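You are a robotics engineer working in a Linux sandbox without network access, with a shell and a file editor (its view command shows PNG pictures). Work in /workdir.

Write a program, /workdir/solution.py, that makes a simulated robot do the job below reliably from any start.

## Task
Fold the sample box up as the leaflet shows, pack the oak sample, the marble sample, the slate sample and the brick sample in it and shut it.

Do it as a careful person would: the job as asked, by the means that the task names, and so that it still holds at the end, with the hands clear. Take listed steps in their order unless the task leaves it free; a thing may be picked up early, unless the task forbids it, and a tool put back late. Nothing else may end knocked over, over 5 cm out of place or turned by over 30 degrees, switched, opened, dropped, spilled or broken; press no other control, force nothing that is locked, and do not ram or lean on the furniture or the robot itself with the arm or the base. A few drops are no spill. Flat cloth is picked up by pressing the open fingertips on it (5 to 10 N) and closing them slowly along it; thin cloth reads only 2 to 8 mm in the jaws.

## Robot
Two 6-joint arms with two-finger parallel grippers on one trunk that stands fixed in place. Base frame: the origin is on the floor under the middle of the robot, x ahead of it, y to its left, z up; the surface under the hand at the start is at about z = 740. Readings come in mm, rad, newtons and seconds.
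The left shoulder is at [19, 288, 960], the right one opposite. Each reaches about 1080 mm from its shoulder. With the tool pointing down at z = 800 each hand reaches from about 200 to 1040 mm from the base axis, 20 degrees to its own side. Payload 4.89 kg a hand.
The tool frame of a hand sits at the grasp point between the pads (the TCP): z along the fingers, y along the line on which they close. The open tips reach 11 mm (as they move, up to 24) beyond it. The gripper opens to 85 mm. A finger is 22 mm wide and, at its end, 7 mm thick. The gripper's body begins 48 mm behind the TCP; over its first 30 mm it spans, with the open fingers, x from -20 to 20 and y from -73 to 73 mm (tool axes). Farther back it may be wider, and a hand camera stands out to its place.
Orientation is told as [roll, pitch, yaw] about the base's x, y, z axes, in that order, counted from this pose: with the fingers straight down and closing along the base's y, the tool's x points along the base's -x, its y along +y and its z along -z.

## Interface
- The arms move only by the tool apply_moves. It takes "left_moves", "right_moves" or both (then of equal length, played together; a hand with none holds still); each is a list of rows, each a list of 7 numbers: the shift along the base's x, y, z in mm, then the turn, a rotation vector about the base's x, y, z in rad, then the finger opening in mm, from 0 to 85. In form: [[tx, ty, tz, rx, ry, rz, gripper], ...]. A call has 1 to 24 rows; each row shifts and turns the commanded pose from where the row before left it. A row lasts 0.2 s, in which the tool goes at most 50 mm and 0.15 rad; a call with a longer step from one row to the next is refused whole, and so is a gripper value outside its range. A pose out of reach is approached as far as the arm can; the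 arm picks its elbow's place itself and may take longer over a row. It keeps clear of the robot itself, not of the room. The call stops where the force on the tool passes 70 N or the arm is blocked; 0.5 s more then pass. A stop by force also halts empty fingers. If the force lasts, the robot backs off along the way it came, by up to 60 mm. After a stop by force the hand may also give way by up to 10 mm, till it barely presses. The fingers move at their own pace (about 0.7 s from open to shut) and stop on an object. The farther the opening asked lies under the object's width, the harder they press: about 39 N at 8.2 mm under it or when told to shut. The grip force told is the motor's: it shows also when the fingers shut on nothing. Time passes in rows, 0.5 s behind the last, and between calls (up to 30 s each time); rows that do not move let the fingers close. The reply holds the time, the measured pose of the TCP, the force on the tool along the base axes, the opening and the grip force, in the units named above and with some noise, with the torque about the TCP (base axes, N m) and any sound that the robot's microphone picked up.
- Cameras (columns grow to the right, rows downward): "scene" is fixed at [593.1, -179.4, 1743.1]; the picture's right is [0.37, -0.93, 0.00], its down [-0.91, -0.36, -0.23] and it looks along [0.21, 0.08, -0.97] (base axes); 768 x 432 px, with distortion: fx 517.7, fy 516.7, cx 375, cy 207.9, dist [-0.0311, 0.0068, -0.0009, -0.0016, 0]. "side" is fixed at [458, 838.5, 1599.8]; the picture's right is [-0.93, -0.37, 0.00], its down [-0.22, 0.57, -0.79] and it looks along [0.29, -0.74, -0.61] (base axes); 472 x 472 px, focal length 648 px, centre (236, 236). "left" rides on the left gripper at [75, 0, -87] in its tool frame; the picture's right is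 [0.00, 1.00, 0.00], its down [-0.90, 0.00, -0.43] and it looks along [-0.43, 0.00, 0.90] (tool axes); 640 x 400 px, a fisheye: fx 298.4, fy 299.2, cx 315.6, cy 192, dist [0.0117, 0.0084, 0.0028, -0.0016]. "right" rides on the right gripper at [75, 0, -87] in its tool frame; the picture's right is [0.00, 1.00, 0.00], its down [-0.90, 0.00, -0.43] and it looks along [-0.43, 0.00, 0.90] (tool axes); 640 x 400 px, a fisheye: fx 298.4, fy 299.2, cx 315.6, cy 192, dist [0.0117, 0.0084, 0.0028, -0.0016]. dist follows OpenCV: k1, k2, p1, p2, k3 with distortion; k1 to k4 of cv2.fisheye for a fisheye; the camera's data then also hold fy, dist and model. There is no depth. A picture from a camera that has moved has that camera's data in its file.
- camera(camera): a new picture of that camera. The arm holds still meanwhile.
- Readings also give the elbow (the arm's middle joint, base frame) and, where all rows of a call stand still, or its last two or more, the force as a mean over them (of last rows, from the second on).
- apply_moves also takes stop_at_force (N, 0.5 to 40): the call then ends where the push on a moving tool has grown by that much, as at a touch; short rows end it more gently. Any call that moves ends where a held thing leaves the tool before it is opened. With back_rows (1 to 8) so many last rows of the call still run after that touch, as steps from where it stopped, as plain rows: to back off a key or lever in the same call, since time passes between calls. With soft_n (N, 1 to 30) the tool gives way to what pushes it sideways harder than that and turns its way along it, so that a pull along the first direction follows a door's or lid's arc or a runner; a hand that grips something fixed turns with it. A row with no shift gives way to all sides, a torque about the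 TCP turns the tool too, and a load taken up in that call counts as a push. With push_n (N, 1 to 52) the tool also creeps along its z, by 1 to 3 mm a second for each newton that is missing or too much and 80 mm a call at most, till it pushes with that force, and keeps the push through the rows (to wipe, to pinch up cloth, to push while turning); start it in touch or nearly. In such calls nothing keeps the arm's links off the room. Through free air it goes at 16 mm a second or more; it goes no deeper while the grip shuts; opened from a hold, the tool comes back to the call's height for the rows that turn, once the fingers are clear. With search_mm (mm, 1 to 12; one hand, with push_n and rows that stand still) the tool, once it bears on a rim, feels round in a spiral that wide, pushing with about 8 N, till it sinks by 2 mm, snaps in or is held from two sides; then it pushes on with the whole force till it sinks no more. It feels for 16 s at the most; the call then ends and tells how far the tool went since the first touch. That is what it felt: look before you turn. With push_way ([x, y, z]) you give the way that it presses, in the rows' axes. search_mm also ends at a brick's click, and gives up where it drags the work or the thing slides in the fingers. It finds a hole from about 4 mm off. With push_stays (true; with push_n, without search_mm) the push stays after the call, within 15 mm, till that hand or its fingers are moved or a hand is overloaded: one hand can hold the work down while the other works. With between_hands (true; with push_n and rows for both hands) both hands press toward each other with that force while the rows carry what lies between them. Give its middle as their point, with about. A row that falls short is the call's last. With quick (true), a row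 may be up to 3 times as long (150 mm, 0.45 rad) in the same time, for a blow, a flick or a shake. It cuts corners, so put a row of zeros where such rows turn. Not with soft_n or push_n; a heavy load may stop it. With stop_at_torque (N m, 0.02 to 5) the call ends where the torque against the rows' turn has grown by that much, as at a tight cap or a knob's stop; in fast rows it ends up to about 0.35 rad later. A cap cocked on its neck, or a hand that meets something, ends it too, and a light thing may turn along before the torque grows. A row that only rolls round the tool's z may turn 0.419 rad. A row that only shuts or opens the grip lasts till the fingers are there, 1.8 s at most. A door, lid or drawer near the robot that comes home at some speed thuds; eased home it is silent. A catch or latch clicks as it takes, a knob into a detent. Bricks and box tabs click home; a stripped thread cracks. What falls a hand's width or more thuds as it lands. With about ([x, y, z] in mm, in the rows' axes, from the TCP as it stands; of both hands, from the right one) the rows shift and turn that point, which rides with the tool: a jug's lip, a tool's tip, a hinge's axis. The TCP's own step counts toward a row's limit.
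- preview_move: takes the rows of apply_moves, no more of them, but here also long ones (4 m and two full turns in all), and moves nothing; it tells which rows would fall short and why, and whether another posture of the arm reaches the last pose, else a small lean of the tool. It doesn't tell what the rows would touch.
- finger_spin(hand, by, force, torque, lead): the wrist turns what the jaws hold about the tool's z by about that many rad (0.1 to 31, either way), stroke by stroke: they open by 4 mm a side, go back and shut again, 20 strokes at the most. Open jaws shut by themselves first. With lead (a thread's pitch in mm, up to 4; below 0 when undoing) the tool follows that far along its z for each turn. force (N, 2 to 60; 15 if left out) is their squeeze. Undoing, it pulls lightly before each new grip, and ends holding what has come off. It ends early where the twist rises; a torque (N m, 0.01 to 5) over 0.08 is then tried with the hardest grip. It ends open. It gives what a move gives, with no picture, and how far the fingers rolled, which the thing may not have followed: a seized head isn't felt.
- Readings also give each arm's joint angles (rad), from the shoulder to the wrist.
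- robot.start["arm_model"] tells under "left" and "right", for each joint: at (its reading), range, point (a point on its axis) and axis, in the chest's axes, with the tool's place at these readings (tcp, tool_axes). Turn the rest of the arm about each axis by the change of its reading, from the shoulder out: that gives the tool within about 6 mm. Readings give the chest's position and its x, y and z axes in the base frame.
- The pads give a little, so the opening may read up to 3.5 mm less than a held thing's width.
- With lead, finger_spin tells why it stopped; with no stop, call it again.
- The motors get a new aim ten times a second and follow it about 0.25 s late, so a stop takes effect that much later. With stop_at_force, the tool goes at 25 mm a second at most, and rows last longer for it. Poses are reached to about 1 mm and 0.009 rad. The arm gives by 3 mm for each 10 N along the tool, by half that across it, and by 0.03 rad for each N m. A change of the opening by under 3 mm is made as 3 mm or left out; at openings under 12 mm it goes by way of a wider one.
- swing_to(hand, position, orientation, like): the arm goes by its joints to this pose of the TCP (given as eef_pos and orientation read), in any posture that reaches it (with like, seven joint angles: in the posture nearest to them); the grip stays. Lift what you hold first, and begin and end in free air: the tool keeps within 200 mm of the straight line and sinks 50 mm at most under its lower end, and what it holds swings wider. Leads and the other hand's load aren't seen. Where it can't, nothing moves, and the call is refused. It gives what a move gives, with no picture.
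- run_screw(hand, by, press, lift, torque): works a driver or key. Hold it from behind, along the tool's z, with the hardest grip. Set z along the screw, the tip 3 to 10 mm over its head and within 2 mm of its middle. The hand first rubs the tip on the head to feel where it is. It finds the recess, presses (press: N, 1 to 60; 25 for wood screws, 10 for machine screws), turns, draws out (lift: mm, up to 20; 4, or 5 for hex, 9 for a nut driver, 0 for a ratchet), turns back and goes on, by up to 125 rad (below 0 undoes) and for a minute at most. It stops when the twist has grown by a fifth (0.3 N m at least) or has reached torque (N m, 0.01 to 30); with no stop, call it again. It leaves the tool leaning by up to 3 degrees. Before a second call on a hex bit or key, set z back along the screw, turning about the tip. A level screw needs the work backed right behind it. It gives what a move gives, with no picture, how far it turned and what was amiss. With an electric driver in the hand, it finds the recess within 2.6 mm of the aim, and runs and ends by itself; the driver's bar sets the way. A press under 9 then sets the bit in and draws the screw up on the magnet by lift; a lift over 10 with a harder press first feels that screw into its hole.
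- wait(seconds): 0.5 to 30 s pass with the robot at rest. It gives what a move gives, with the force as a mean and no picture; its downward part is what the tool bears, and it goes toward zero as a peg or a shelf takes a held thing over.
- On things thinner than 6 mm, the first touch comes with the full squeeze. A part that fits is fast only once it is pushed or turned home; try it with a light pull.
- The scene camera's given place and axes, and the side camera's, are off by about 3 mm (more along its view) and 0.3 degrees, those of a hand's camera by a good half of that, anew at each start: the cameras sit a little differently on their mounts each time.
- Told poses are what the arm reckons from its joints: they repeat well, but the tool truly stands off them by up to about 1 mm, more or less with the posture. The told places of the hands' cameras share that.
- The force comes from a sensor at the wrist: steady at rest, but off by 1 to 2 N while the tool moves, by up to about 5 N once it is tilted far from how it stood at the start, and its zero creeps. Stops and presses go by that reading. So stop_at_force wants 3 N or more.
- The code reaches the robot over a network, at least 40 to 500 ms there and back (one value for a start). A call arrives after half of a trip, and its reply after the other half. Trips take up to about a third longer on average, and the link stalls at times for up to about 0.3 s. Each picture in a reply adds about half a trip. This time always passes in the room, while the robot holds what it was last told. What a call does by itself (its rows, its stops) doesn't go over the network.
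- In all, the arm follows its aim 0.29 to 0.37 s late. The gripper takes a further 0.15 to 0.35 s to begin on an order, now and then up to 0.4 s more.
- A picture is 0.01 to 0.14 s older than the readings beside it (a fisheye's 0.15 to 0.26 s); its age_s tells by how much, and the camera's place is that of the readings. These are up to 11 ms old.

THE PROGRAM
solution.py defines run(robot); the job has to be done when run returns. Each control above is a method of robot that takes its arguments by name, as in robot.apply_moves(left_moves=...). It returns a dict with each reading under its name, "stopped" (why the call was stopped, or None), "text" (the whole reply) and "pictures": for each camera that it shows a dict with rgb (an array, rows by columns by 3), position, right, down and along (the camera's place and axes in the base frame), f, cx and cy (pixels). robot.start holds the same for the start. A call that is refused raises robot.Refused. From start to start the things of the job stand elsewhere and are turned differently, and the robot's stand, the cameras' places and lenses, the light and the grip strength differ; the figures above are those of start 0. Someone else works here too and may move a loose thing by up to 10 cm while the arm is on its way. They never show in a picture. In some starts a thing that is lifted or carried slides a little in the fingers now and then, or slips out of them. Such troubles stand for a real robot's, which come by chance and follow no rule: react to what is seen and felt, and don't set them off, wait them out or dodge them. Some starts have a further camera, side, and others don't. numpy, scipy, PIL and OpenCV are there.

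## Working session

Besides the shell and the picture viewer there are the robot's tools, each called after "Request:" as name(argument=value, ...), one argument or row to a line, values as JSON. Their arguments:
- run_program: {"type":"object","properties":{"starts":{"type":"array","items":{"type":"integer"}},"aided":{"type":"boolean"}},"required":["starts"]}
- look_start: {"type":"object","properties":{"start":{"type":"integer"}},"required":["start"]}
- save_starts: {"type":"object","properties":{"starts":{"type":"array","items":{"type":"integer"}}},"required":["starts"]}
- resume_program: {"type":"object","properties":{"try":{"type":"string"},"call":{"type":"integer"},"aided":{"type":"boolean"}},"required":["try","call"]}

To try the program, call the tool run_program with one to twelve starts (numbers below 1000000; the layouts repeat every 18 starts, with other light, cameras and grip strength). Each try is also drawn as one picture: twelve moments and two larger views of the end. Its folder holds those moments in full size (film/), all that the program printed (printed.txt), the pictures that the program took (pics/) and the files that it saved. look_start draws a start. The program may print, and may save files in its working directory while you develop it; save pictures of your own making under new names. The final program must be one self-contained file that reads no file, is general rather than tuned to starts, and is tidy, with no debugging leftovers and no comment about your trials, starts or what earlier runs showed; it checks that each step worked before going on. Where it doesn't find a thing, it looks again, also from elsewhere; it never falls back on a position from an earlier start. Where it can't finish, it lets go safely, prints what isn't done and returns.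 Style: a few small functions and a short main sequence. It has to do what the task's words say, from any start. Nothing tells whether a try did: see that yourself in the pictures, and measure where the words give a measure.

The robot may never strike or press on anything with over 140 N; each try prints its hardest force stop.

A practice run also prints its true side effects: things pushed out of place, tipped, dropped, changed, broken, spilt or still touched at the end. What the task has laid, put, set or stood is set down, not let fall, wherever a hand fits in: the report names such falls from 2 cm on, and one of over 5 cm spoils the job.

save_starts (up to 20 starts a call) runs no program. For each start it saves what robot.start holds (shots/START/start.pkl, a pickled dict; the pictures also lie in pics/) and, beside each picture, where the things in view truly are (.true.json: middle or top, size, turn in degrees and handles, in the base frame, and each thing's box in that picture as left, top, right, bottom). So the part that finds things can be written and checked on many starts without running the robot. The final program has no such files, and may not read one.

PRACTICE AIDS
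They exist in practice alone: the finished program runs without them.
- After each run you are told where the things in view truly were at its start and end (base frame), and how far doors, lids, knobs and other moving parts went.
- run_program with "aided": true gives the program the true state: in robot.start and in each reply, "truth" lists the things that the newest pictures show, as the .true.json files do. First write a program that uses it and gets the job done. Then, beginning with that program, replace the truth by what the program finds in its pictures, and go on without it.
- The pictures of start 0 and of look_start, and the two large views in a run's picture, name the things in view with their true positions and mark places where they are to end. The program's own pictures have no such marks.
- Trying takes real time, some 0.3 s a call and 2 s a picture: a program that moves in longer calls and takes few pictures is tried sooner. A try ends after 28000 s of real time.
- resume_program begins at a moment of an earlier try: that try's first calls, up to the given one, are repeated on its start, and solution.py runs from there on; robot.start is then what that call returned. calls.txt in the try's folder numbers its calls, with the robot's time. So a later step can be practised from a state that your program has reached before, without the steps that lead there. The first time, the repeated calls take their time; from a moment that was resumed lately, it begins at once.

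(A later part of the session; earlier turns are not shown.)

```bash
cd /workdir; cat src/e_fold.py src/f_pack.py; cat dev/dbg.py dev/mk.py
```

```text
# ---------------------------------------------------------------- folding

def holder(box, hand, x, y, z, lean=25):
    """Shut fingers that lean toward the hand's own end, with their lowest edge at a point."""
    return box.tip([x, y, z], turn(X, -END[hand] * lean), 0, (0, 7 * END[hand], 0))


def hold_down(arms, box, hand):
    """See that this hand, and only it, presses the box's floor on the table."""
    def pose(z):
        if hand == 'K':
            return holder(box, 'K', 5, 50, z)
        return box.tip([5, -40, z], turn(X, 25) @ turn(Z, 90), 0, (11, 0, 0))

    if not arms.holds_down(hand):
        arms.travel(**{hand: [pose(80), pose(14)]})
        arms.move(**{hand: [pose(2)]}, step=2.5)
        arms.press(hand, 30, push_stays=True)
    for other in END.keys() - {hand}:
        if arms.holds_down(other):
            arms.lift(other, 80)


def bend(arms, hand, pose, start, peak, back, seconds):
    """Lead a panel from start to peak, let its crease set there and come back. Returns how hard it pushed."""
    def sweep(a, b):
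        arms.move(**{hand: [pose(angle) for angle in np.linspace(a, b, int(abs(b - a) / 9) + 2)[1:]]})

    sweep(start, peak)
    pushed = arms.feel(hand, seconds)
    sweep(peak, back)
    return np.linalg.norm(pushed - arms.feel(hand))


def raise_far_side(arms, box):
    """Rock the blank over the table's edge, slip a finger under its far side and bend that up."""
    def fork(x, z, opening=64):
        lean = turn(Y, 23) @ turn(X, 18) @ turn(Z, 90)
        return box.tip([x, -10, z], lean, opening, (11, -opening / 2, 0))

    def under(a):
        run, rise = outer_face(30, a)
        return fork(FLOOR_X + run, rise - 1, 64 if a < 60 else 44)

    def rocker(x, z):
        return holder(box, 'K', x, 50, z)

    place_blank(arms, box)
    calibrate(arms, box)
    arms.travel(K=[rocker(-101, 70), rocker(-101, 6)], F=[fork(134, 70), fork(134, 3)])
    lever = 90 - box.table.depth(box.origin)
    arms.move(K=[rocker(-101, 2 * HALF - lever * sin(8.5))], step=4)
    arms.move(F=[fork(113, 3)], step=10)
    arms.move(K=[rocker(-101, 6)], step=4)
    arms.lift('K', 70)
    hold_down(arms, box, 'K')
    push = bend(arms, 'F', under, 15, 110, 40, 2)
    arms.travel(F=[fork(128, 22), fork(128, 80)])
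    if push < 1.5:
        arms.lift('K', 80)
        raise Failed('the far side stayed flat')
    box.folds['far side'] = 55


def fold_side(arms, box, where):
    s, name = SIDE[where], f'{where} side'

    def pose(a, out=0):
        run, rise = outer_face(30, a)
        lean = turn(X, 15) @ turn(Y, s * np.interp(a, [10, 40], [25, 12]))
        return box.tip([s * (FLOOR_X + run + out), -40, HALF + rise], lean, 0, (s * 11, -7, 0))

    hold_down(arms, box, 'K')
    locate(arms, box, ['far side'])
    start, out = (40, 16) if where == 'far' else (-34, 26)
    clear = pose(start, out)
    arms.travel(F=[shifted(clear, (box.table.z + 110 - clear[0][2]) * Z), clear, pose(start)])
    push = bend(arms, 'F', pose, start, 162, 65, 8)
    arms.lift('F', 60)
    require(push > 2.5, f'the {name} did not go along')
    box.folds.update({name: 87, f'{where} front ear': -15, f'{where} back ear': -15})
    if where == 'near':
        locate(arms, box)


def fold_ear(arms, box, hand, where):
    s, end = SIDE[where], END[hand]
    name = f"{where} {'front' if hand == 'F' else 'back'} ear"

    def pose(a, z=14):
        along, normal = np.array([-s * sin(a), end * cos(a)]), np.array([s * cos(a), end * sin(a)])
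        gap = HALF + np.abs(normal) @ [11, 10]
        return box.tip([*([s * 87, end * 88] + 36 * along + gap * normal), z], turn(X, -end * 10))

    hold_down(arms, box, 'K' if hand == 'F' else 'F')
    arms.travel(**{hand: [pose(-45, 70), pose(-45)]})
    push = bend(arms, hand, pose, -45, 155, 60, 3)
    arms.lift(hand, 56)
    require(push > 0.5, f'the {name} did not go along')
    box.folds[name] = 87


def raise_front_wall(arms, box):
    """Reach under the front wall where it overhangs the table, and bend it up against the ears."""
    def pose(a, x=-70):
        run, rise = outer_face(27, a)
        offset = (-11 * max(0, cos(a)), 7, 0)
        return box.tip([x, -FLOOR_Y - run, HALF + rise], turn(Z, 30) @ turn(Y, -55), 0, offset)

    hold_down(arms, box, 'K')
    clear = pose(-40, -120)
    arms.travel(F=[shifted(clear, 100 * Z), clear, pose(-40)])
    push = bend(arms, 'F', pose, -40, 88, 30, 3)
    arms.travel(F=[clear, shifted(clear, box.axes @ [0, -40, 130])])
    require(push > 1.5, 'the front wall did not go along')
    box.folds['front wall'] = 50


def hook_front_wall(arms, box):
    """Bend the front wall's upper part inward with shut fingers: open ones would give way."""
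    def against(hinge, radius, a):
        lean, normal = turn(X, 20), np.array([0, -sin(a), -cos(a)])
        outline = np.array([(0, -7, 0), (0, 7, 0), (0, -13, -4), (0, 13, -4)]) @ (lean @ DOWN).T
        gap = HALF + np.max(outline @ -normal)
        return box.tip([0, hinge[0] - radius * cos(a), hinge[1] + radius * sin(a)] + gap * normal, lean)

    foot, top = (-FLOOR_Y, HALF), (-FLOOR_Y - 3, HALF + WALL)
    hold_down(arms, box, 'K')
    start = against(foot, 70, 28)
    arms.travel(F=[shifted(start, 80 * Z), start])
    arms.move(F=[against(foot, 70, a) for a in range(40, 81, 10)])
    push = bend(arms, 'F', lambda a: against(top, 25 + a / 15, a), 80, 192, 100, 4)
    arms.travel(F=[box.tip([0, -130, 110], turn(X, 20))])
    require(push > 1.5, 'the inner wall did not go along')


def roll_front_wall(arms, box):
    """Roll the inner wall over the ears between the jaws, and press its tabs into their slots."""
    def inner_pad(y, z, lean=30, opening=42):
        return box.tip([0, y, z], turn(X, lean), opening, (0, opening / 2, 0))

    def over(a):
        run, rise = outer_face(34, a)
        return inner_pad(-FLOOR_Y - 2 - run, HALF + WALL + rise)

    def down(a):
        run, rise = outer_face(27, 180 + a)
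        lean = np.interp(a, [0, 30, 60, 90], [30, 15, 5, 0])
        opening = round((WALL_TOP + HALF - run) / cos(lean))
        return inner_pad(WALL_TOP - FLOOR_Y - run - 2 * cos(a), max(21, HALF + WALL + rise), lean, opening)

    hold_down(arms, box, 'K')
    arms.travel(F=[inner_pad(-135, 120), inner_pad(-135, 56), inner_pad(-110, 58)])
    arms.move(F=[inner_pad(-90, 62), inner_pad(-72, 62), over(150), over(165), over(180)])
    for a in (15, 30, 42, 54, 68):
        with suppress(Slipped):
            arms.move(F=[down(a)] * 2)
    for z in (22, 24.5, 27):
        with suppress(Slipped):
            arms.move(F=[box.tip([0, -88, z], np.eye(3), 3)] * 5)
        rolled = 6.5 < arms.read('F', 'opening') < 11.5
        if rolled:
            break
    arms.grip('F', 30)
    arms.lift('F', 60)
    require(rolled, 'the inner wall did not roll in')

    arms.grip('F', 0)
    arms.travel(F=[box.tip([0, -88, 48], np.eye(3))])
    for force in (12, 40):
        arms.press('F', force, rows=6)
    height = arms.fingertips('F')[2]
    arms.lift('F', 50)
    require(38 < height < 43, 'the tabs did not go into their slots')
    box.folds.update({'front wall': 90, 'wall top': 90, 'inner wall': 90, 'far side': 89, 'near side': 89})
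    locate(arms, box)


def raise_back_wall(arms, box):
    """Lift the lid by its overhanging wing till the back wall stands."""
    def pose(a, x=-97):
        flat = max(0, cos(a))
        point = [x, FLOOR_Y + 105 * cos(a) + 14 * sin(a), 105 * sin(a) - 12 * flat]
        return box.tip(point, turn(Y, -55), 0, (-11 * flat, 0, 0))

    hold_down(arms, box, 'F')
    clear = pose(-6, -150)
    arms.travel(K=[shifted(clear, 100 * Z), clear, pose(0)])
    bend(arms, 'K', pose, 0, 96, 32, 8)
    arms.travel(K=[pose(32, -160), shifted(pose(32, -160), 200 * Z)])
    box.folds['back wall'] = 40
    measure_lid(arms, box)
    require(box.folds['back wall'] > 22, 'the back wall did not stay up')


def measure_lid(arms, box):
    """Measure with K's camera how far the back wall holds the open lid up."""
    for point in ([30, 230, 400], [30, 180, 380]):
        seen, quality = fit_box(arms.look_down('K', point), box, ['back wall'], ways=())
        if quality > GOOD_FIT:
            return box.take(seen)
    raise Failed('the lid does not look as it should')


def twist(arms, box, name, pose, peak):
    """Pinch a panel of the lid with K and turn it about its hinge. pose takes an angle, an opening and a setback."""
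    hold_down(arms, box, 'F')
    start = box.folds[name]
    arms.travel(K=[pose(start, 36, 110), pose(start, 36, 50), pose(start, 36, 0)])
    if arms.grip('K', 0) < 1.5:
        arms.travel(K=[pose(start, 36, 0)] * 3 + [pose(start, 36, 110)])
        measure_lid(arms, box)
        raise Failed(f'the fingers missed the {name}')
    box.folds[name] = 20
    bend(arms, 'K', lambda a: pose(a, 0, 0), start, peak, 67, 5)
    require(arms.read('K', 'opening') > 1.5, f'the {name} slid out of the fingers')
    arms.travel(K=[pose(67, 24, 0)] * 4 + [pose(67, 24, 90)])
    box.folds[name] = 66


def fold_wing(arms, box, where):
    s, wall = SIDE[where], box.folds['back wall']

    def pose(a, opening, back):
        wing = turn(X, wall - 90) @ turn(Z, -s * a)
        lean = wing @ turn(Y, s * 20)
        return box.tip(on_lid(wall, 0, s * LID_X, 136) + wing @ (s * 20 * X) + lean @ (back * Z), lean, opening)

    twist(arms, box, f'{where} wing', pose, 115)


def fold_flap(arms, box):
    wall = box.folds['back wall']

    def pose(a, opening, back):
        lean = turn(X, wall - 90 + a)
        return box.tip(on_lid(wall, 0, 0, LID) + lean @ ((13 + back) * Z), lean, opening)

    twist(arms, box, 'flap', pose, 112)


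# ---------------------------------------------------------------- packing

def find_sample(arms, box, name):
    """The place and yaw of a sample's top, wherever it is in reach. Follows the box as well."""
    for cam in arms.overviews():
        seen, quality = search_box(cam, box, box.mirror)
        score, place, yaw = match_sample(cam, box.table, name, box.table.point(195, 0, SAMPLE_TOP), (200, 420), 3)
        if quality > GOOD_FIT and score > 0.12:
            if np.linalg.norm(seen.origin - box.origin) > 4 or abs(seen.yaw - box.yaw) > 2:
                box.take(seen)
            return place, yaw
    raise Failed(f'the {name} sample or the box is not to be seen')


def lean_to_reach(place):
    """How far the nearer hand's fingers have to point outward to reach a place on the table."""
    ahead = np.sqrt(880 ** 2 - (420 - abs(place[1])) ** 2)
    return np.clip(np.degrees(np.arcsin(np.clip((place[0] - 60 - ahead) / 260, 0, 1))), 10, 38)


def pick(arms, box, hand, name, place, yaw, lean):
    """Look at a sample again from close by, feel for what it lies on, and grip it just above that."""
    def fingers(point):
        return tool_pose(point, turn(Z, yaw) @ turn(Y, -lean), 62)

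    for height in (110, 70):
        cam = arms.look_from(hand, fingers(place + [-25, 0, height]))
        score, place, yaw = match_sample(cam, box.table, name, place, (30, 30), 1)
        require(score > 0.2, f'the {name} sample is not where it was')
    corner = 11 * sin(lean) * Z
    arms.travel(**{hand: [fingers(place + corner + 6 * Z)]})
    arms.move(**{hand: [fingers(place + corner - 26 * Z)]}, step=3, stop_at_force=3)
    ground = arms.fingertips(hand)[2] - corner[2]
    require(ground < 12, f'a finger landed on the {name} sample')
    arms.move(**{hand: [shifted(arms.aim(hand), 4.5 * Z)]})
    require(abs(arms.grip(hand, 40) - SAMPLE) < 4, f'the fingers missed the {name} sample')
    return ground


def put(arms, box, hand, spot, ground, lean):
    """Carry the gripped sample low past the lid and over the wall, and set it down on a spot of the box's floor."""
    start = arms.fingertips(hand)

    def fingers(x, y, height):
        return shifted(box.tip([x, y, start[2] - ground + height], turn(Y, -lean), SAMPLE), opening=40)

    arms.move(**{hand: [shifted(arms.aim(hand), (50 - ground) * Z), fingers(min(start[0], 230), min(start[1], 100), 50),
                        fingers(*spot, 50)]}, step=25)
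    arms.move(**{hand: [fingers(*spot, 12)]}, step=12)
    arms.move(**{hand: [fingers(*spot, -3)]}, step=3, stop_at_force=4)
    arms.grip(hand, 54)
    arms.lift(hand, 100)


def pack(arms, box, name):
    """Put a sample on its own spot in the box, and see that it lies there."""
    for _ in range(5):
        place, yaw = find_sample(arms, box, name)
        free = [spot for spot in SPOTS if spot not in box.taken]
        nearest = min(free, key=lambda spot: np.hypot(*(box.local(place)[:2] - spot)))
        if np.abs(box.local(place)[:2] - nearest).max() < 14:
            return box.taken.append(nearest)
        hand, lean = 'K' if place[1] * box.mirror > 0 else 'F', lean_to_reach(place)
        try:
            ground = pick(arms, box, hand, name, place, yaw, lean)
            put(arms, box, hand, free[-1 if lean > 28 else 0], ground, lean)
        except Failed as trouble:
            print(f'Packing the {name} sample: {trouble}')
            withdraw(arms, hand)
    raise Failed(f'the {name} sample is not in its place')


# ---------------------------------------------------------------- shutting

def tuck_wings(arms, box):
    """Squeeze both wings inward and swing the lid by them till they sit inside the sides."""
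    def fingers(stations, x, up=0):
        return {hand: [box.tip(on_lid(wall, lid, end * x, 125, 20) + up * Z, lean(hand, lid), 0, (end * 11, 0, 0))
                       for wall, lid in stations] for hand, end in END.items()}

    def lean(hand, lid):
        return turn(X, np.interp(lid, [8, 72], [-25, -50])) @ turn(Y, 15) if hand == 'K' else turn(Y, -25)

    arms.park()
    locate(arms, box, height=300)
    start, upright, low = (box.folds['back wall'], box.folds['lid']), (89, max(8, box.folds['lid'])), (89, 72)
    arms.travel(**fingers([start], 115, 120))
    arms.travel(**fingers([start], 115))
    arms.move(**fingers([start], 79.5), step=6)
    arms.move(**fingers([*np.linspace(start, upright, 9)[1:], *np.linspace(upright, low, 13)[1:]], 79.5))
    arms.move(**fingers([low], 110), step=10)
    arms.park()
    box.folds.update({'back wall': 90, 'lid': 64, 'far wing': 87, 'near wing': 87})
    with suppress(Failed):
        locate(arms, box, ['lid'], height=330)
        if box.folds['lid'] > 50:
            return
    box.folds.update({'back wall': 52, 'lid': 30, 'far wing': 66, 'near wing': 66})
    locate(arms, box, ['back wall', 'lid'], height=330)
    raise Failed('the lid sprang open again')


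def tuck_flap(arms, box):
    """With K behind the box, F lowers the lid with one finger and steers the flap in with the other."""
    def backing(y, z):
        return box.tip([0, y, z], turn(X, 3) @ turn(Z, -90), 0, (-11, 0, 0))

    def inner_finger(lid, along):
        return box.tip(on_lid(90, lid, 0, along, -HALF), turn(X, 26), 36, (0, 18, 0))

    arms.travel(K=[backing(125, 150), backing(125, 24), backing(93.5, 24)],
                F=[inner_finger(45, 160), inner_finger(52, 164), inner_finger(56, 165)])
    arms.move(F=[inner_finger(lid, 166) for lid in (64, 70, 76)], step=8)
    arms.move(F=[inner_finger(76, 141)], step=4)
    arms.move(F=[inner_finger(80.5, 139.5)], step=3)
    arms.move(F=[inner_finger(80.5, 164)], step=6)
    jammed = arms.move(F=[inner_finger(90.3, 164)], step=4, stop_at_force=10)
    arms.travel(F=[shifted(arms.aim('F'), box.axes @ [0, -10, 80])], K=[backing(125, 60)])
    arms.park()
    box.folds.update({'lid': 90, 'flap': 90})
    locate(arms, box, ['lid'])
    require(not jammed and box.folds['lid'] > 86, 'the flap did not go in')


def push_onto_table(arms, box):
    """Push the shut box clear of the table's edge."""
    def fingers(x, z):
        return box.tip([x, 0, z], np.eye(3), 85, (-11, 0, 0))

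    way = 125 - box.table.depth(box.origin)
    if way > 20:
        arms.travel(F=[fingers(-110, 100), fingers(-110, 18)])
        arms.move(F=[fingers(way - FLOOR_X, 18)], step=8)
        arms.travel(F=[fingers(way - 110, 18), fingers(way - 110, 100)])
    find_box(arms, box)


# ---------------------------------------------------------------- the job

STEPS = [
    ('raise the far side', raise_far_side),
    *[(f'fold the {where} side', fold_side, where) for where in SIDE],
    *[(f'fold the {where} front ear', fold_ear, 'F', where) for where in ('near', 'far')],
    ('raise the front wall', raise_front_wall),
    ('crease the inner wall', hook_front_wall),
    ('roll and lock the front wall', roll_front_wall),
    *[(f'fold the {where} back ear', fold_ear, 'K', where) for where in SIDE],
    ('raise the back wall', raise_back_wall),
    *[(f'fold the {where} wing', fold_wing, where) for where in ('near', 'far')],
    ('fold the flap', fold_flap),
    *[(f'pack the {name} sample', pack, name) for name in SAMPLE_COLOURS],
    ('tuck the wings in', tuck_wings),
    ('tuck the flap in', tuck_flap),
    ('push the box onto the table', push_onto_table)]


def withdraw(arms, hand):
    """Set down a sample if the hand holds one, let go, and back the hand off along its fingers and upward."""
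    width = arms.read(hand, 'opening')
    with suppress(Failed):
        if width > arms.aim(hand)[2] + 1.5:
            if width > 40:
                arms.move(**{hand: [shifted(arms.aim(hand), -arms.fingertips(hand)[2] * Z)]}, step=4, stop_at_force=4)
            arms.grip(hand, min(85, width + 10))
    if arms.fingertips(hand)[2] < 200:
        with suppress(Failed):
            back = shifted(arms.aim(hand), -50 * arms.aim(hand)[1][:, 2])
            arms.travel(**{hand: [back, shifted(back, 70 * Z)]})


def attempt(arms, box, title, step, *details):
    """Do a step, up to three times. Tells whether it worked."""
    for _ in range(3):
        try:
            step(arms, box, *details)
            return True
        except (Failed, arms.robot.Refused) as trouble:
            print(f'Trying to {title}: {trouble}')
            for hand in END:
                if not arms.holds_down(hand):
                    withdraw(arms, hand)
    return False


def run(robot):
    box = Box(Table())
    arms = Arms(robot, box)
    for index, step in enumerate(STEPS):
        if not attempt(arms, box, *step):
            for hand in END:
                withdraw(arms, hand)
            print('Not done:', '; '.join(title for title, *_ in STEPS[index:]))
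            return
    print('The box is folded, packed and shut.')


# ======== development logging ========
import json as _json, time as _time
np.set_printoptions(precision=1, suppress=True, linewidth=200)
_S = dict(calls=0, truth=[], arms=None, states={})
def _short(n):
    for a, b in (('sample box ', ''), ('left ', 'L'), ('right ', 'R'), ('front ', 'f'), ('back ', 'b'), ('lid wing', 'wg'), ('lid flap', 'flap'), ('ear', 'e'), ('side', 's'), ('inner wall', 'in'), ('wall top', 'top'), ('wall', 'w')): n = n.replace(a, b)
    return n
def _true_pose():
    T = {t['name'].replace('sample box ', ''): t for t in _S['truth']}
    if 'sample box' not in T: return None
    A, B = [0j], [complex(*T['sample box']['centre'][:2])]
    flat = all(abs(t.get('now', 0)) < 0.5 for t in T.values())
    piv = {'back wall': 91.5j, 'front wall': -91.5j, 'left side': -86.5, 'right side': 86.5}
    if flat: piv.update({'lid': 130.6j, 'lid flap': 303.4j, 'wall top': -130.6j, 'inner wall': -137.3j})
    for n, p in piv.items():
        if n in T: A.append(p); B.append(complex(*T[n]['pivot'][:2]))
    A, B = np.array(A), np.array(B)
    r = np.sum((B - B.mean()) * np.conj(A - A.mean())) + 1e-3 * np.exp(1j * np.radians(T['sample box']['yaw'])); r /= abs(r); o = B.mean() - r * A.mean()
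    return np.array([o.real, o.imag, (np.degrees(np.angle(r)) + 90) % 180 - 90])
class _Robot:
    def __init__(s, r): s.r = r; s.start = r.start; s.Refused = r.Refused; s.aided = 'truth' in r.start
    def __getattr__(s, name):
        def call(**kw):
            rep = getattr(s.r, name)(**kw); _S['calls'] += 1
            if name == 'camera': _S['truth'] = rep.get('truth') or []
            extra = [l[:110] for l in rep['text'].split('\n') if name != 'camera' and not l.startswith(('clock', 'left_', 'right_', 'chest', 'left joints', 'right joints', 'truth')) and 'as much as was asked' not in l]
            if extra: print('   !!', _S['calls'], extra)
            if 'left_ft_force' in rep:
                _log.write(f"{_S['calls']} {rep['clock']} {name} " + ' '.join(f"|{h} {_S['arms'].box.local(np.array(rep[d+'_eef_pos']) + (Rotation.from_euler('xyz', rep[d+'_orientation']).as_matrix() @ DOWN)[:, 2] * finger_reach(rep[d+'_opening']))} F{np.array(rep[d+'_ft_force']) @ _S['arms'].box.axes} g{rep[d+'_opening']}" for h, d in ((h, _S['arms'].side(h)) for h in 'FK')) + f' {extra or ""}\n'); _log.flush()
            return rep
        return call
_log = open('moves.txt', 'w')
def _angles(arms, *cams):
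    if not arms.robot.aided: return
    T = {}
    for c in cams:
        arms.robot.camera(camera=arms.side(c) if c in END else c); T.update({t['name']: t for t in _S['truth']})
    print('     true', _true_pose(), ' '.join(f"{_short(n)}{t['now']:.0f}" for n, t in sorted(T.items()) if abs(t.get('now', 0)) > 0.5))
_fit_box, _match_sample, _bend, _attempt, _calibrate = fit_box, match_sample, bend, attempt, calibrate
def fit_box(cam, box, hinges=(), ways=(X, Y)):
    seen, q = _fit_box(cam, box, hinges, ways); t = _true_pose(); p = np.array([*seen.origin[:2], seen.yaw])
    if q > 0.55 or 'model' in cam and cam['model'] == 'fisheye':
        print(f"   fit#{_S['calls']} q{q:.2f}", p, f'z{seen.origin[2]:.1f}' if len(ways) > 2 else '', *([] if t is None else ['err', p - t]), *[f'{_short(h)}{seen.folds[h]:.0f}' for h in hinges])
    else: print(f'   fit q{q:.2f}', end='')
    return seen, q
def match_sample(cam, table, name, middle, half, step):
    sc, p, yaw = _match_sample(cam, table, name, middle, half, step)
    t = [t for t in _S['truth'] if t['name'] == name + ' sample']
    print(f"   {name}#{_S['calls']} {sc:.2f}", p[:2], yaw, *(['err', p[:2] - t[0]['centre'][:2], (yaw - t[0]['yaw'] + 45) % 90 - 45] if t else []))
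    return sc, p, yaw
def bend(*a):
    push = _bend(*a); print(f'   push {push:.1f}'); return push
def calibrate(arms, box):
    _calibrate(arms, box); t = _true_pose()
    print('   cal', box.origin, f'edge {box.table.edge:.1f} {box.table.yaw}', *([] if t is None else ['err', np.array([*box.origin[:2], box.yaw]) - t]), *arms.camera_shifts.values())
def attempt(arms, box, title, step, *details):
    index = [s[0] for s in STEPS].index(title); _S['arms'] = arms
    if _RESUME and index < _RESUME['index']: return True
    if _RESUME and index == _RESUME['index']:
        r = _RESUME; box.table.z, box.table.edge, box.table.yaw = r['table']; box.origin, box.yaw, box.mirror, box.folds = np.array(r['origin']), r['yaw'], r['mirror'], r['folds']
        box.taken = [tuple(t) for t in r['taken']]; arms.camera_shifts = {k: np.array(v) for k, v in r['shifts'].items()}; _S['calls'] = r['calls']
        arms.aims = {k: (np.array(v[0]), np.array(v[1]), v[2]) for k, v in r['aims'].items()}
    if index >= _STOP: return True
    _S['states'][index] = dict(index=index, calls=_S['calls'], table=[box.table.z, box.table.edge, box.table.yaw], origin=box.origin, yaw=box.yaw, mirror=box.mirror, folds=dict(box.folds), taken=list(box.taken), shifts=dict(arms.camera_shifts), aims=dict(arms.aims))
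    _json.dump(_S['states'], open('states.json', 'w'), default=lambda a: np.asarray(a).tolist())
    print(f"[{index}] {title} #{_S['calls']} t{arms.reading['clock']:.0f}"); _log.write(f'[{index}] {title}\n')
    ok = _attempt(arms, box, title, step, *details)
    if index in _TRUE: _angles(arms, *(['F'] if index < 8 else ['K'] if index < 14 else ['scene']))
    return ok
_run = run
def run(robot):
    robot = _Robot(robot)
    if 'left_eef_pos' not in robot.start: robot.start = {**robot.start, **robot.r.wait(seconds=0.5)}
    _run(robot)
"""mk.py final | mk.py dev [stop] [try index]"""
import sys, glob, json
src=''.join(open(f).read() for f in sorted(glob.glob('/workdir/src/*.py')))
if sys.argv[1]!='final':
    stop=int(sys.argv[2]) if len(sys.argv)>2 else 99; resume=None
    if len(sys.argv)>4:
        d=glob.glob(f'/workdir/runs/{sys.argv[3]}*')[0]
        resume=json.load(open(glob.glob(d+'/**/states.json',recursive=True)[0]))[sys.argv[4]]; print('resume',d.split('/')[-1],'call',resume['calls'])
    src+=f'\n_STOP, _RESUME, _TRUE = {stop}, {resume!r}, range(99)\n'+open('/workdir/dev/dbg.py').read()
open('/workdir/solution.py','w').write(src); compile(src,'s','exec')
```

```bash
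cd /workdir; ls runs/028_start6 runs/028_start6/* | head -60; cat runs/028_start6/printed.txt; cat $(find runs/028_start6 -name moves.txt) | sed -n '75,135p'
```

```text
runs/028_start6/calls.txt
runs/028_start6/film.png
runs/028_start6/moves.txt
runs/028_start6/printed.txt
runs/028_start6/solution.py
runs/028_start6/states.json

runs/028_start6:
calls.txt
film
film.png
moves.txt
pics
printed.txt
solution.py
states.json

runs/028_start6/film:
00_0s.png
01_21s.png
02_34s.png
03_46s.png
04_63s.png
05_86s.png
06_104s.png
07_141s.png
08_166s.png
09_215s.png
10_254s.png
11_302s.png

runs/028_start6/pics:
000_left.json
000_left.png
000_right.json
000_right.png
000_scene.json
000_scene.png
000_side.json
000_side.png
002_scene.json
002_scene.png
011_scene.json
011_scene.png
020_scene.json
020_scene.png
021_scene.json
021_scene.png
024_left.json
024_left.png
029_right.json
029_right.png
037_right.json
037_right.png
056_right.json
056_right.png
058_right.json
058_right.png
067_right.json
067_right.png
[0] raise the far side #0 t0
   fit#2 q0.95 [770.2  -2.3   6.2]  err [4.2 1.5 0.1]
   fit q0.53   fit#8 q0.96 [710.1 -71.1   0.6]  err [5.1 1.6 0.2]
   fit#8 q0.64 [702.4  86.4   4.8]  err [ -2.7 159.1   4.4]
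   fit#14 q0.96 [703.7 -74.2   0.5]  err [4.9 2.1 0. ]
   fit#14 q0.64 [696.5  82.7   4.8]  err [ -2.4 159.1   4.2]
   fit#15 q0.96 [703.6 -74.3   0.6]  err [4.7 2.1 0. ]
   fit#17 q0.95 [698.9 -78.6   0.5] z741.6 err [ 0.  -2.4 -0.1]
   !! 19 ['right hand out of reach, approached as far as the arm can: row 22 (row 22: joint 6 at its end (1 is at the sho']
   fit#20 q0.97 [698.6 -76.6   0.4] z739.4 err [-0.2 -0.3 -0.1]
   fit#26 q0.96 [699.7 -78.4   0.3] z739.5 err [ 0.8 -2.1 -0.3]
   cal [699.3 -77.4 739.7] edge 649.8 0.0 err [ 0.5 -1.1 -0.3] [ 1.  -0.3 -0.2] [ 1.3 -0.1  1.9] [ 0.3  4.9 -1.7]
   push 7.0
     true [693.8 -76.8  -0.6] Rs49
[1] fold the far side #40 t97
   fit#42 q0.87 [694.5 -78.6  -0.8]  err [ 0.7 -1.8 -0.1] far s51
   push 12.7
     true [693.8 -76.8  -0.6] Rbe-13 Rfe-13 Rs86
[2] fold the near side #49 t122
   fit#51 q0.84 [694.3 -78.4  -0.9]  err [ 0.1 -1.8 -0.1] far s87
   push 13.4
   fit#59 q0.83 [697.6 -78.7   0.3]  err [ 0.2 -2.3 -0. ]
     true [697.4 -76.4   0.3] Lbe-21 Ls88 Rbe-13 Rfe-13 Rs86
[3] fold the near front ear #60 t148
   push 0.5
     true [697.2 -76.4   0.5] Lbe-21 Lfe86 Ls85 Rbe-13 Rs86
[4] fold the far front ear #67 t166
   push 0.7
     true [697.2 -76.4   0.5] Lbe-21 Lfe86 Ls85 Rbe-13 Rfe85 Rs82
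[5] raise the front wall #74 t183
   push 3.5
     true [697.2 -76.2   0.6] fw48 Lbe-21 Lfe86 Ls85 Rbe-13 Rfe85 Rs82
[6] crease the inner wall #81 t199
   push 10.5
     true [697.2 -76.2   0.6] fw52 in11 Lbe-21 Lfe86 Ls85 Rbe-13 Rfe85 Rs85 top38
[7] roll and lock the front wall #89 t218
Trying to roll and lock the front wall: the inner wall did not roll in
Trying to roll and lock the front wall: the inner wall did not roll in
   fit#133 q0.62 [698.6 -99.3   0.7]  err [  1.8 -23.5   0. ]
   fit#135 q0.62 [698.4 -99.1   0.6]  err [  1.6 -23.3  -0.1]
Trying to roll and lock the front wall: the box does not look as it should
   !! 136 ['right hand out of reach, approached as far as the arm can: row 4 (row 4: joint 3 at its end (1 is at the shoul']
     true [696.8 -75.8   0.6] fw51 in46 Lbe-21 Lfe86 Ls89 Rbe-13 Rfe85 Rs86
Not done: roll and lock the front wall; fold the far back ear; fold the near back ear; raise the back wall; fold the near wing; fold the far wing; fold the flap; pack the oak sample; pack the marble sample; pack the slate sample; pack the brick sample; tuck the wings in; tuck the flap in; push the box onto the table
84 207.7 apply_moves |F [  1.4 -57.8  43.7] F[-5.1 -4.5 12.8] g0.0 |K [ 9.7 45.4  3.9] F[ 1.4  0.9 28.8] g0.0 
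85 212.4 wait |F [  1.4 -57.8  42.7] F[-2.7 -3.6  9.8] g0.0 |K [ 9.7 45.4  3.9] F[ 1.2  1.4 29.1] g0.0 
86 215.3 apply_moves |F [  0.1 -99.5  73.6] F[-1.5  0.   1.2] g0.0 |K [ 9.7 45.5  3.9] F[ 0.5  1.7 29.5] g0.0 
87 216.5 wait |F [  0.1 -99.4  73.6] F[-1.6 -0.1  0.9] g0.0 |K [ 9.7 45.4  3.9] F[ 0.5  1.3 29.6] g0.0 
88 217.7 apply_moves |F [   0.5 -129.9  110.8] F[-1.2 -0.1  0.9] g0.0 |K [ 9.7 45.4  3.9] F[ 0.6  2.1 29.3] g0.0 
[7] roll and lock the front wall
90 219.7 apply_moves |F [   0.5 -128.8   48.1] F[-1.4 -0.6  1. ] g42.0 |K [ 9.7 45.4  3.9] F[ 0.5 -0.2 29.2] g0.0 
91 221.4 apply_moves |F [  1.  -77.1  32.7] F[-1.1  0.3  5.3] g42.4 |K [ 9.7 45.4  3.9] F[ 0.6  1.3 29.2] g0.0 
92 222.8 apply_moves |F [  0.6 -76.7  29.5] F[-2.5  0.6  5.3] g37.6 |K [ 9.7 45.4  3.9] F[ 0.6  0.7 29.5] g0.0 
93 224.2 apply_moves |F [  0.8 -78.1  26.4] F[-1.8 -0.1  5.3] g32.9 |K [ 9.7 45.4  3.9] F[ 0.3  1.4 29.4] g0.0 
94 225.9 apply_moves |F [  0.7 -78.3  23.1] F[-1.5  1.8  5.6] g30.4 |K [ 9.6 45.4  3.9] F[ 0.3  1.3 29.6] g0.0 
95 227.7 apply_moves |F [  0.9 -79.6  21.4] F[-0.6  4.   4.2] g24.8 |K [ 9.6 45.4  3.9] F[ 0.2  0.8 29.4] g0.0 
96 229.5 apply_moves |F [  0.7 -81.5  21.4] F[-1.1  4.4  0.3] g20.8 |K [ 9.6 45.3  3.9] F[ 0.1  0.6 29.6] g0.0 
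97 231.3 apply_moves |F [  0.5 -83.8  21.8] F[-0.7  9.7  0.4] g16.8 |K [ 9.7 44.8  4.1] F[ 0.3 -0.2 29.4] g0.0 
98 233.0 apply_moves |F [ -0.1 -84.3  21.9] F[-0.3  9.5 -4. ] g16.3 |K [ 9.5 44.3  4.1] F[-0.4 -1.2 29.5] g0.0 
99 234.8 apply_moves |F [ -0.1 -84.7  23.8] F[-1.2  9.  -7.4] g16.1 |K [ 9.2 44.2  4.4] F[-0.4 -1.7 30.4] g0.0 
100 237.7 apply_moves |F [  0.  -84.4  24.6] F[0.6 2.2 2.5] g30.0 |K [ 9.1 44.2  4. ] F[-0.2 -1.5 29.6] g0.0 
101 239.0 apply_moves |F [  0.5 -88.5  88.3] F[-0.7  0.2  0.6] g29.5 |K [ 9.1 44.2  4. ] F[-0.5 -1.5 29.8] g0.0 
102 240.5 apply_moves |F [  0.1 -88.3 207.8] F[-1.   0.4  0.6] g29.5 |K [ 9.1 44.2  4. ] F[-0.2 -1.2 29.4] g0.0 
103 242.9 apply_moves |F [   0.4 -128.6   47.6] F[-1.3  0.   0.8] g41.5 |K [ 9.1 44.2  4.1] F[-0.5 -2.  29.4] g0.0 
104 244.7 apply_moves |F [  0.9 -78.7  33.4] F[-2.2 -1.9  5.2] g44.9 |K [ 9.  44.3  4. ] F[-0.6 -1.3 29.7] g0.0 
105 246.8 apply_moves |F [  1.3 -78.   29.9] F[-1.4 -1.8  4.9] g40.4 |K [ 9.  44.3  4.1] F[-0.5 -1.1 29.7] g0.0 
106 248.2 apply_moves |F [  1.4 -79.8  28. ] F[-0.1 -4.2  8.1] g36.4 |K [ 9.  44.3  4.1] F[-0.3 -1.1 29.3] g0.0 
107 249.3 apply_moves |F [  1.4 -82.4  25.4] F[-1.  -7.2  9.6] g34.8 |K [ 9.  44.4  4.1] F[-0.2 -0.7 29.2] g0.0 
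108 251.2 apply_moves |F [  1.4 -84.5  25.3] F[ -4.1 -10.6  12.7] g31.6 |K [ 9.  44.6  4.1] F[ 0.1 -0.5 29.2] g0.0 
109 252.4 apply_moves |F [  1.5 -85.6  27.9] F[-4.7 -7.4 15.3] g26.4 |K [ 9.  44.7  4.1] F[ 0.1 -0.4 29.1] g0.0 
110 254.2 apply_moves |F [  1.7 -85.8  33.1] F[-5.9  2.5 24.2] g16.8 |K [ 9.  44.7  4.1] F[ 0.6 -0.8 28.4] g0.0 
111 255.9 apply_moves |F [  1.5 -85.1  34. ] F[-3.8  5.9 21.4] g14.8 |K [ 9.  44.7  4.1] F[ 0.6 -1.  28.7] g0.0 
112 257.7 apply_moves |F [  1.5 -84.8  34.3] F[-2.7  6.9 17. ] g13.9 |K [ 9.  44.6  4.1] F[ 0.2 -0.9 28.9] g0.0 
113 260.9 apply_moves |F [  1.8 -82.4  41. ] F[-1.4 -0.4  6.7] g30.4 |K [ 9.  44.6  4.1] F[-0.3 -0.6 29.4] g0.0 
114 262.0 apply_moves |F [  0.8 -88.9  88.2] F[-0.7  0.2  0.5] g30.0 |K [ 9.  44.6  4.1] F[-0.6 -0.4 29.6] g0.0 
115 263.6 apply_moves |F [  1.2 -88.6 207.7] F[-1.2 -0.2  0.5] g30.0 |K [ 9.  44.6  4.1] F[-0.4 -0.5 29.4] g0.0 
116 266.0 apply_moves |F [   1.3 -128.6   47.8] F[-1.4  0.   1.2] g42.0 |K [ 9.  44.6  4.1] F[-0.5 -1.  29.6] g0.0 
117 267.7 apply_moves |F [  0.7 -79.9  33.4] F[-0.8 -6.3  5.4] g45.1 |K [ 9.  44.7  4.1] F[-0.6 -0.2 29.8] g0.0 
118 269.8 apply_moves |F [  0.6 -82.1  31.6] F[ -2.7 -13.3   8.6] g41.2 |K [ 9.2 45.   4. ] F[-0.3  1.4 29.3] g0.0 
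119 271.8 apply_moves |F [  0.9 -84.2  30.9] F[ -3.5 -16.4  15.5] g39.1 |K [ 9.2 45.3  4. ] F[-0.1  2.2 29.4] g0.0 
120 273.5 apply_moves |F [  0.7 -86.6  28.6] F[ -5.1 -17.2  17.8] g37.6 |K [ 9.1 45.9  3.7] F[ 0.1  3.2 29.7] g0.0 
121 274.7 apply_moves |F [  0.7 -88.4  27.8] F[ -3.9 -20.6  18.5] g36.0 |K [ 9.3 46.1  3.7] F[ 0.1  3.7 29.3] g0.0 
122 276.5 apply_moves |F [  0.8 -89.5  28.4] F[ -3.4 -16.4  17.2] g34.0 |K [ 9.3 46.3  3.7] F[ 0.1  3.9 29.3] g0.0 
123 278.9 apply_moves |F [  1.  -89.2  30.4] F[-4.3 -5.6 18. ] g32.4 |K [ 9.3 46.4  3.7] F[ 0.1  3.6 29.1] g0.0 
124 281.0 apply_moves |F [  1.1 -86.   39.7] F[-5.3  1.6 33.3] g9.2 |K [ 9.3 46.4  3.7] F[ 1.4  2.4 28.3] g0.0 
125 284.3 apply_moves |F [  1.4 -86.4  41. ] F[-1.2  0.1  1.2] g30.0 |K [ 9.2 46.4  3.7] F[-0.7  3.5 29.9] g0.0 
126 285.5 apply_moves |F [ -0.8 -88.1  84.4] F[-1.1  0.1  0.1] g30.0 |K [ 9.2 46.3  3.7] F[-0.8  3.9 30. ] g0.0 
127 287.7 apply_moves |F [ -0.2 -88.3  83.8] F[-1.1  0.3  0.7] g0.0 |K [ 9.2 46.3  3.7] F[-0.6  3.6 29.8] g0.0 
128 288.6 apply_moves |F [ -1.  -87.8  48.1] F[-1.4  0.2  1.4] g0.0 |K [ 9.2 46.3  3.7] F[-1.   3.5 30.6] g0.0 
129 290.6 apply_moves |F [  0.1 -87.3  41.9] F[-3.3 -0.1 11.5] g0.0 |K [ 9.2 46.3  3.7] F[ 0.   3.2 29.2] g0.0 
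130 292.6 apply_moves |F [  0.1 -87.3  40.9] F[-9.8  0.  40.4] g0.0 |K [ 9.2 46.2  3.7] F[ 1.5  2.8 29.8] g0.0 
131 293.8 apply_moves |F [ -0.4 -88.3  72.3] F[-0.9  0.4  0.5] g0.0 |K [ 9.2 46.2  3.7] F[ 0.1  3.7 29.6] g0.0 
132 295.7 apply_moves |F [ 88.2 -40.3 139.8] F[-1.   0.7  0.2] g0.0 |K [ 9.2 46.2  3.7] F[-0.6  3.4 30. ] g0.0 
134 297.9 apply_moves |F [103.2 -20.2 189.1] F[-0.8  0.5  0.5] g0.0 |K [ 9.2 46.1  3.7] F[-0.5  3.2 29.9] g0.0 
136 299.9 apply_moves |F [109.  -20.8 297. ] F[-0.7  0.9  0.5] g0.0 |K [ 9.2 46.1  3.7] F[-0.1  3.6 29.6] g0.0 ['right hand out of reach, approached as far as the arm can: row 4 (row 4: joint 3 at its end (1 is at the shoul']
138 301.7 apply_moves |F [109.4 -20.7 296. ] F[-0.7  0.8  0.7] g0.0 |K [  6.4  67.6 103.1] F[-0.6  0.4  0.3] g0.0 
```

```bash
cd /workdir; cat dev/s3.py
```

```text
LEAN = {'F': 1, 'K': -1}
def holder(b, h, x, y, z): return b.tip([x,y,z], Rx(LEAN[h]*25), 0, (0, -7*LEAN[h], 0))
def hold_at(b, h, x, y, n=25, z=2.7):
    b.go(**{h: [holder(b,h,x,y,70), holder(b,h,x,y,z+8)]}, sync=True)
    b.go(**{h: holder(b,h,x,y,z-1)}, step=3)
    b.hold(h, n)
def arc(r, a, t=1.35):
    """(outward, up) of a point on the outer face of a panel folded by a, from its hinge"""
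    return r*cos(a) + t*sin(a), 1.35 + r*sin(a) - t*cos(a)
def far_side(b, edge=600):
    piv = edge - b.o[0]
    K = lambda x, z: holder(b, 'K', x, 50, z)
    RF = Ry(27) @ Rz(90)
    F = lambda x, z, g=56: b.tip([x, -5, z], RF, g, (0,-g/2,0))
    b.go(K=[K(-101,60), K(-101,6)], F=[F(140,80), F(140,4.5)], sync=True); b.show('ready')
    L = piv + 90
    b.go(K=K(-101, 2.7 - L*sin(8.5)), step=4); b.ang('F')
    b.go(F=F(113,4.5), step=10); b.show('under')
    b.go(K=[K(-101,6)], step=4); b.ang('F')
    b.go(K=[K(-101,45), K(5,45), K(5,14)])
    b.go(K=K(5,2), step=2); b.show('down')
    b.hold('K', 30); b.ang('F', upd=True)
    P = lambda a, g=24: F(86.5 + arc(30,a)[0], arc(30,a)[1], g)
    b.go(F=[P(a, 56) for a in (20,30,40,50,60)] + [P(a, 40) for a in range(70,111,10)]); b.wait(2); b.show('110'); b.ang('F')
    b.go(F=[P(a, 40) for a in (90,70,50)] + [F(125,25,40), F(125,80,40)]); b.ang('F', upd=True)
def side_pose(b, sx, a, r=30, y=-40):
    R = Rx(15) @ Ry(sx*np.interp(a, [110,150], [25,12])); o, u = arc(r, a)
    return b.tip([sx*(86.5 + o), y, u], R, 0, (sx*11, -7, 0))
def side(b, sx, a0, peak=162):
    p = side_pose(b, sx, a0); out = p[0] + b.B @ [sx*26,0,-3*(a0<0)]
    b.go(F=[(np.array([*out[:2], 850]), p[1], 0), (out, p[1], 0), p], sync=True)
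    b.go(F=[side_pose(b, sx, a) for a in np.linspace(a0,peak,19)[1:]]); b.wait(8); b.show('over'); b.ang('F')
    b.go(F=[side_pose(b, sx, a) for a in range(140,60,-15)]); b.up('F', 50); b.ang('F', upd=True)
def ear(b, h, sx, peak=155, t=3):
    sy = -LEAN[h]; R = Rx(LEAN[h]*10)
    def P(a, z=14):
        d = np.array([-sx*sin(a), sy*cos(a)]); n = np.array([sx*cos(a), sy*sin(a)])
        gap = 1.35 + 11*abs(n[0]) + 10*abs(n[1])
        return b.tip([*(np.array([sx*87, sy*88]) + 36*d + gap*n), z], R)
    b.go(**{h: [P(-45,70), P(-45)]}, sync=True)
    b.go(**{h: [P(a) for a in np.linspace(-45,peak,18)[1:]]}); b.wait(t)
    b.go(**{h: [P(a) for a in np.linspace(peak,60,6)[1:]] + [P(60,70)]}); b.ang(h)
def wall_pose(b, h, a, r=27, x=-70):
    sy = -LEAN[h]; R = Rz(-sy*30) @ Ry(-55); o, u = arc(r, a)
    return b.tip([x, sy*(91.5 + o), u], R, 0, (-11*max(0,cos(a)), -sy*7, 0))
def end_wall(b, h, t=8):
    p0 = wall_pose(b, h, -40); far = (p0[0] + b.B @ [-50,0,0], p0[1], 0)
    b.go(**{h: [(far[0] + [0,0,100], far[1], 0), far, p0]}, sync=True)
    b.go(**{h: [wall_pose(b, h, a) for a in np.linspace(-30, 88, 14)]}); b.wait(t); b.show('up', h); b.ang(h)
    b.go(**{h: [wall_pose(b, h, a) for a in (70,50,30)] + [far]}); b.go(**{h: b.by(h,[0,-LEAN[h]*40,130])}); b.ang(h, upd=True)
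TIP = np.array([(x, y, 0) for x in (-11, 11) for y in (-7, 7)] + [(x, y, -4) for x in (-7, 7) for y in (-13, 13)])
def touch(b, p, n, R):
    """shut fingers, turned by R, against the card face with mid-plane point p and normal n"""
    n = np.array(n, float); gap = 1.35 + np.max(TIP @ (R @ R0).T @ -n)
    return b.tip(np.array(p) + gap*n, R)
def front_touch(b, hinge, r, a, R, x=0):
    return touch(b, [x, hinge[0] - r*cos(a), hinge[1] + r*sin(a)], [0, -sin(a), -cos(a)], R)
H0, H1, H2 = (-91.5, 1.35), (-91.5, 40.55), (-84.8, 40.55)
def crease(b):
    R = Rx(20)
    lift = [front_touch(b, H0, 70, a, R) for a in (28,40,50,60,70,80,88)]
    b.go(F=[(lift[0][0] + [0,0,80], *lift[0][1:]), lift[0]], sync=True)
    b.go(F=lift[1:]); b.show('wall', 'F'); b.ang('F')
    for A in (135, 180):
        b.go(F=[front_touch(b, H1, 31 + (a-90)/15, a, R) for a in (A-30, A-15, A)]); b.show(A, 'F'); b.ang('F')
    for A in (200, 220):
        b.go(F=[front_touch(b, H2, 30, a, Rx(20 - (a-180)/3)) for a in (A-10, A)]); b.show(A, 'F'); b.ang('F')
    b.wait(5); b.show('held', 'F')
    b.go(F=[front_touch(b, H2, 30, 190, R)] + [front_touch(b, H1, 35, a, R) for a in (160,130,100)] + [b.tip([0,-130,110], R)]); b.ang('F', upd=True)
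def jaw(b, hinge, r, a, lean, g, dy=0, x=0):
    """the inner finger's pad edge on the outer face of the inner wall, which points at a"""
    y = hinge[0] - r*cos(a) - 1.35*sin(a); z = hinge[1] + r*sin(a) - 1.35*cos(a)
    return b.tip([x, y + dy, z], Rx(lean), g, (0, g/2, 0))
def roll(b, dy=-2):
    R = Rx(30); g = 42
    Q = lambda y, z: b.tip([0, y, z], R, g, (0, g/2, 0))
    b.go(F=[Q(-135,120), Q(-135,56), Q(-110,58)], sync=True)
    b.go(F=[Q(-90,62), Q(-72,62)]); b.show('wall', 'F'); b.ang('F')
    b.go(F=[jaw(b, H1, 34, a, 30, g, dy) for a in (150,165,180)]); b.show(180, 'F'); b.ang('F')
    for group in ((15,30), (42,54), (66,78), (90,)):
        way = []
        for p in group:
            lean = np.interp(p, [0,30,60,90], [30,15,5,0]); g = round((8.05 + 27*cos(p) + 1.35*sin(p))/cos(lean))
            way += [jaw(b, H2, 27, 180 + p, lean, g, dy*cos(p))]*2
        b.go(F=way, turn=0.07); b.show(p, 'F'); b.ang('F')
    b.go(F=[b.tip([0,-88,13], Rx(0), 3)]*4); b.show('pinch', 'F'); b.ang('F')
def back_wall(b):
    R = Ry(-55)
    def P(a, r=105, x=-97):
        return b.tip([x, 91.5 + r*cos(a) + 14*sin(a), r*sin(a) - 12*max(0, cos(a))], R, 0, (-11*max(0,cos(a)),0,0))
    b.go(K=[b.tip([-150,196,80], R), b.tip([-150,196,-22], R), P(0)], sync=True); b.show('under', 'K')
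    for A in (30, 60, 96):
        b.go(K=[P(a) for a in np.linspace(A-30, A, 6)[1:]]); b.show(A, 'K'); b.ang('K')
    b.wait(8)
    b.go(K=[P(a) for a in (80,65,50,40)] + [P(40, x=-150)]); b.ang('K', 'scene', upd=True)
def hold_front(b, y=-40, n=30):
    P = lambda z: b.tip([5, y, z], Rx(25) @ Rz(90), 0, (11,0,0))
    b.go(F=[P(70), P(10)], sync=True); b.go(F=P(2), step=3); b.hold('F', n)
def on_lid(A, L, x, s, n=0):
    """a point s along the lid and n off its inner face, with the back wall at A and the lid at L to it"""
    return np.array([x, 91.5 + 39.1*cos(A) + s*cos(A+L) - n*sin(A+L), 1.35 + 39.1*sin(A) + s*sin(A+L) + n*cos(A+L)])
def lid_angles(b):
    return b.T['back wall']['now'], b.T['lid']['now']
def wing(b, sx, peak=115, t=5):
    A, L = lid_angles(b); tilt = 20
    def P(a, g, back=0):
        R = Rx(A+L-90) @ Rz(-sx*a)
        p = on_lid(A, L, sx*82.3, 136) + R @ [sx*20,0,0]
        R = R @ Ry(sx*tilt)
        return b.tip(p + R @ [0,0,back], R, g)
    b.go(K=[P(0,36,110), P(0,36,50), P(0,36)], sync=True)
    b.go(K=[P(0,0)]*5); b.show('pinch', 'K'); b.ang('K')
    b.go(K=[P(a,0) for a in np.linspace(0,peak,18)[1:]]); b.wait(t); b.show('twist', 'K'); b.ang('K')
    b.go(K=[P(a,0) for a in np.linspace(peak,68,8)[1:]]); b.go(K=[P(68,24)]*3 + [P(68,24,90)]); b.ang('K', 'scene', upd=True)
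def flap(b, peak=112, t=5):
    A, L = lid_angles(b)
    def P(a, g, back=0):
        R = Rx(A+L-90+a)
        return b.tip(on_lid(A, L, 0, 172.8) + R @ [0,0,13+back], R, g)
    b.go(K=[P(0,36,90), P(0,36,40), P(0,36)], sync=True)
    b.go(K=[P(0,0)]*5); b.show('pinch', 'K')
    b.go(K=[P(a,0) for a in np.linspace(0,peak,18)[1:]]); b.wait(t); b.show('twist', 'K'); b.ang('K', 'scene')
    b.go(K=[P(a,0) for a in np.linspace(peak,66,8)[1:]]); b.go(K=[P(66,24)]*3 + [P(66,24,70)]); b.ang('K', 'scene', upd=True)
def world(b, p, R, g):
    R = R @ R0
    return (np.array(p, float) - R @ [0,0,reach(g)], R, g)
def pack(b, xy, yaw, spot):
    side = 1 if xy[1] > 0 else -1; h = 'K' if side*b.m > 0 else 'F'
    lean = np.clip(np.degrees(np.arcsin(np.clip((xy[0] - 60 - np.sqrt(880**2 - (420 - abs(xy[1]))**2))/260, 0, 1))), 10, 38)
    R = Rz(yaw) @ Ry(-lean); z = 747.5 + 11*sin(lean); back = R @ [0,0,1]
    p = np.array([*xy, z])
    b.go(**{h: [world(b, p + [-70,0,130], R, 60), world(b, p + 60*back, R, 60)]}, sync=True); b.cam(b.name[h])
    grip = world(b, p, R, 48)
    b.go(**{h: [(*grip[:2], 60)]}, step=20); b.go(**{h: [(*grip[:2], 40)]*4}); b.show(f'grip lean {lean:.0f}', h)
    Rb = b.B @ np.diag([1,b.m,1]) @ Ry(-lean); q = b.o + b.B @ [*spot, z - 742.3]
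    put = world(b, q, Rb, 48)
    b.go(**{h: [(grip[0] + [-10,0,40], grip[1], 40), (grip[0] + [-50,0,90], grip[1], 40), (put[0] + [0,0,90], put[1], 40), (put[0] + [0,0,8], put[1], 40)]}, step=25); b.wait(); b.show('above', h)
    b.go(**{h: (put[0] + [0,0,-3], put[1], 40)}, step=3, stop_at_force=4); b.show('down', h)
    b.go(**{h: [b.by(h, [0,0,0], 54)]*3 + [b.by(h, [-10,0,100], 54)]}, sync=True)
    b.go(**{h: world(b, [560, side*300, 980], Ry(-10), 54)})
def tuck_wings(b, A0=40, end=72):
    def P(h, A, L, x, up=0):
        sx = 1 if h == 'K' else -1
        R = Rx(-25) @ Ry(15) if h == 'K' else Ry(-25)
        return b.tip(on_lid(A, L, sx*x, 125, 20) + [0,0,up], R, 0, (sx*11,0,0))
    b.go(**{h: [P(h,A0,0,115,100), P(h,A0,0,115)] for h in 'FK'}, sync=True)
    b.go(**{h: P(h,A0,0,79.5) for h in 'FK'}, step=6); b.show('in'); b.ang()
    for way in ([(a, (a-A0)/6) for a in np.linspace(A0,89,9)[1:]], [(89, l) for l in np.linspace(8,38,6)[1:]], [(89, l) for l in np.linspace(38,end,7)[1:]]):
        b.go(**{h: [P(h,A,L,79.5) for A, L in way] for h in 'FK'}); b.show('lid'); b.ang()
    b.go(**{h: [P(h,89,end,95), P(h,89,end,115), P(h,89,end,125,100)] for h in 'FK'}, step=10); b.wait(3); b.ang('scene', 'F', 'K', upd=True)
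def tuck_flap(b):
    RK = Rx(3) @ Rz(-90); RF = Rx(15) @ Rz(90)
    K = lambda y, z: b.tip([0,y,z], RK, 0, (-11,0,0))
    F = lambda y, z: b.tip([0,y,z], RF, 0, (-11,0,0))
    b.go(K=[K(115,130), K(115,24), K(93.5,24)], F=[F(-60,190), F(-45,150)], sync=True); b.show('ready')
    b.go(F=[F(-45,125), F(-55,86)], step=6); b.show('lowered'); b.ang()
    b.go(F=[F(-60,105), F(-105,105), F(-105,79)], step=15); b.ang()
    b.go(F=[F(-85,77), F(-73.5,71)], step=4); b.show('in'); b.ang()
    b.go(F=[F(-75,58)], step=3); b.show('down'); b.ang()
    b.go(F=[F(-76,47)], step=3); b.show('down'); b.ang()
    b.go(F=[F(-95,50), F(-100,90)], step=8); b.ang()
    b.go(F=[F(-45,90), F(-45,75)]); b.go(F=F(-45,48), step=3); b.show('top'); b.ang()
    b.go(F=[b.cmd['F']]*3, push_n=12, push_way=[0,0,-1]); b.show('pressed'); b.ang()
    b.go(F=b.by('F',[0,-30,120]), K=b.by('K',[0,40,120])); b.wait(20); b.ang('scene','F','K')
```

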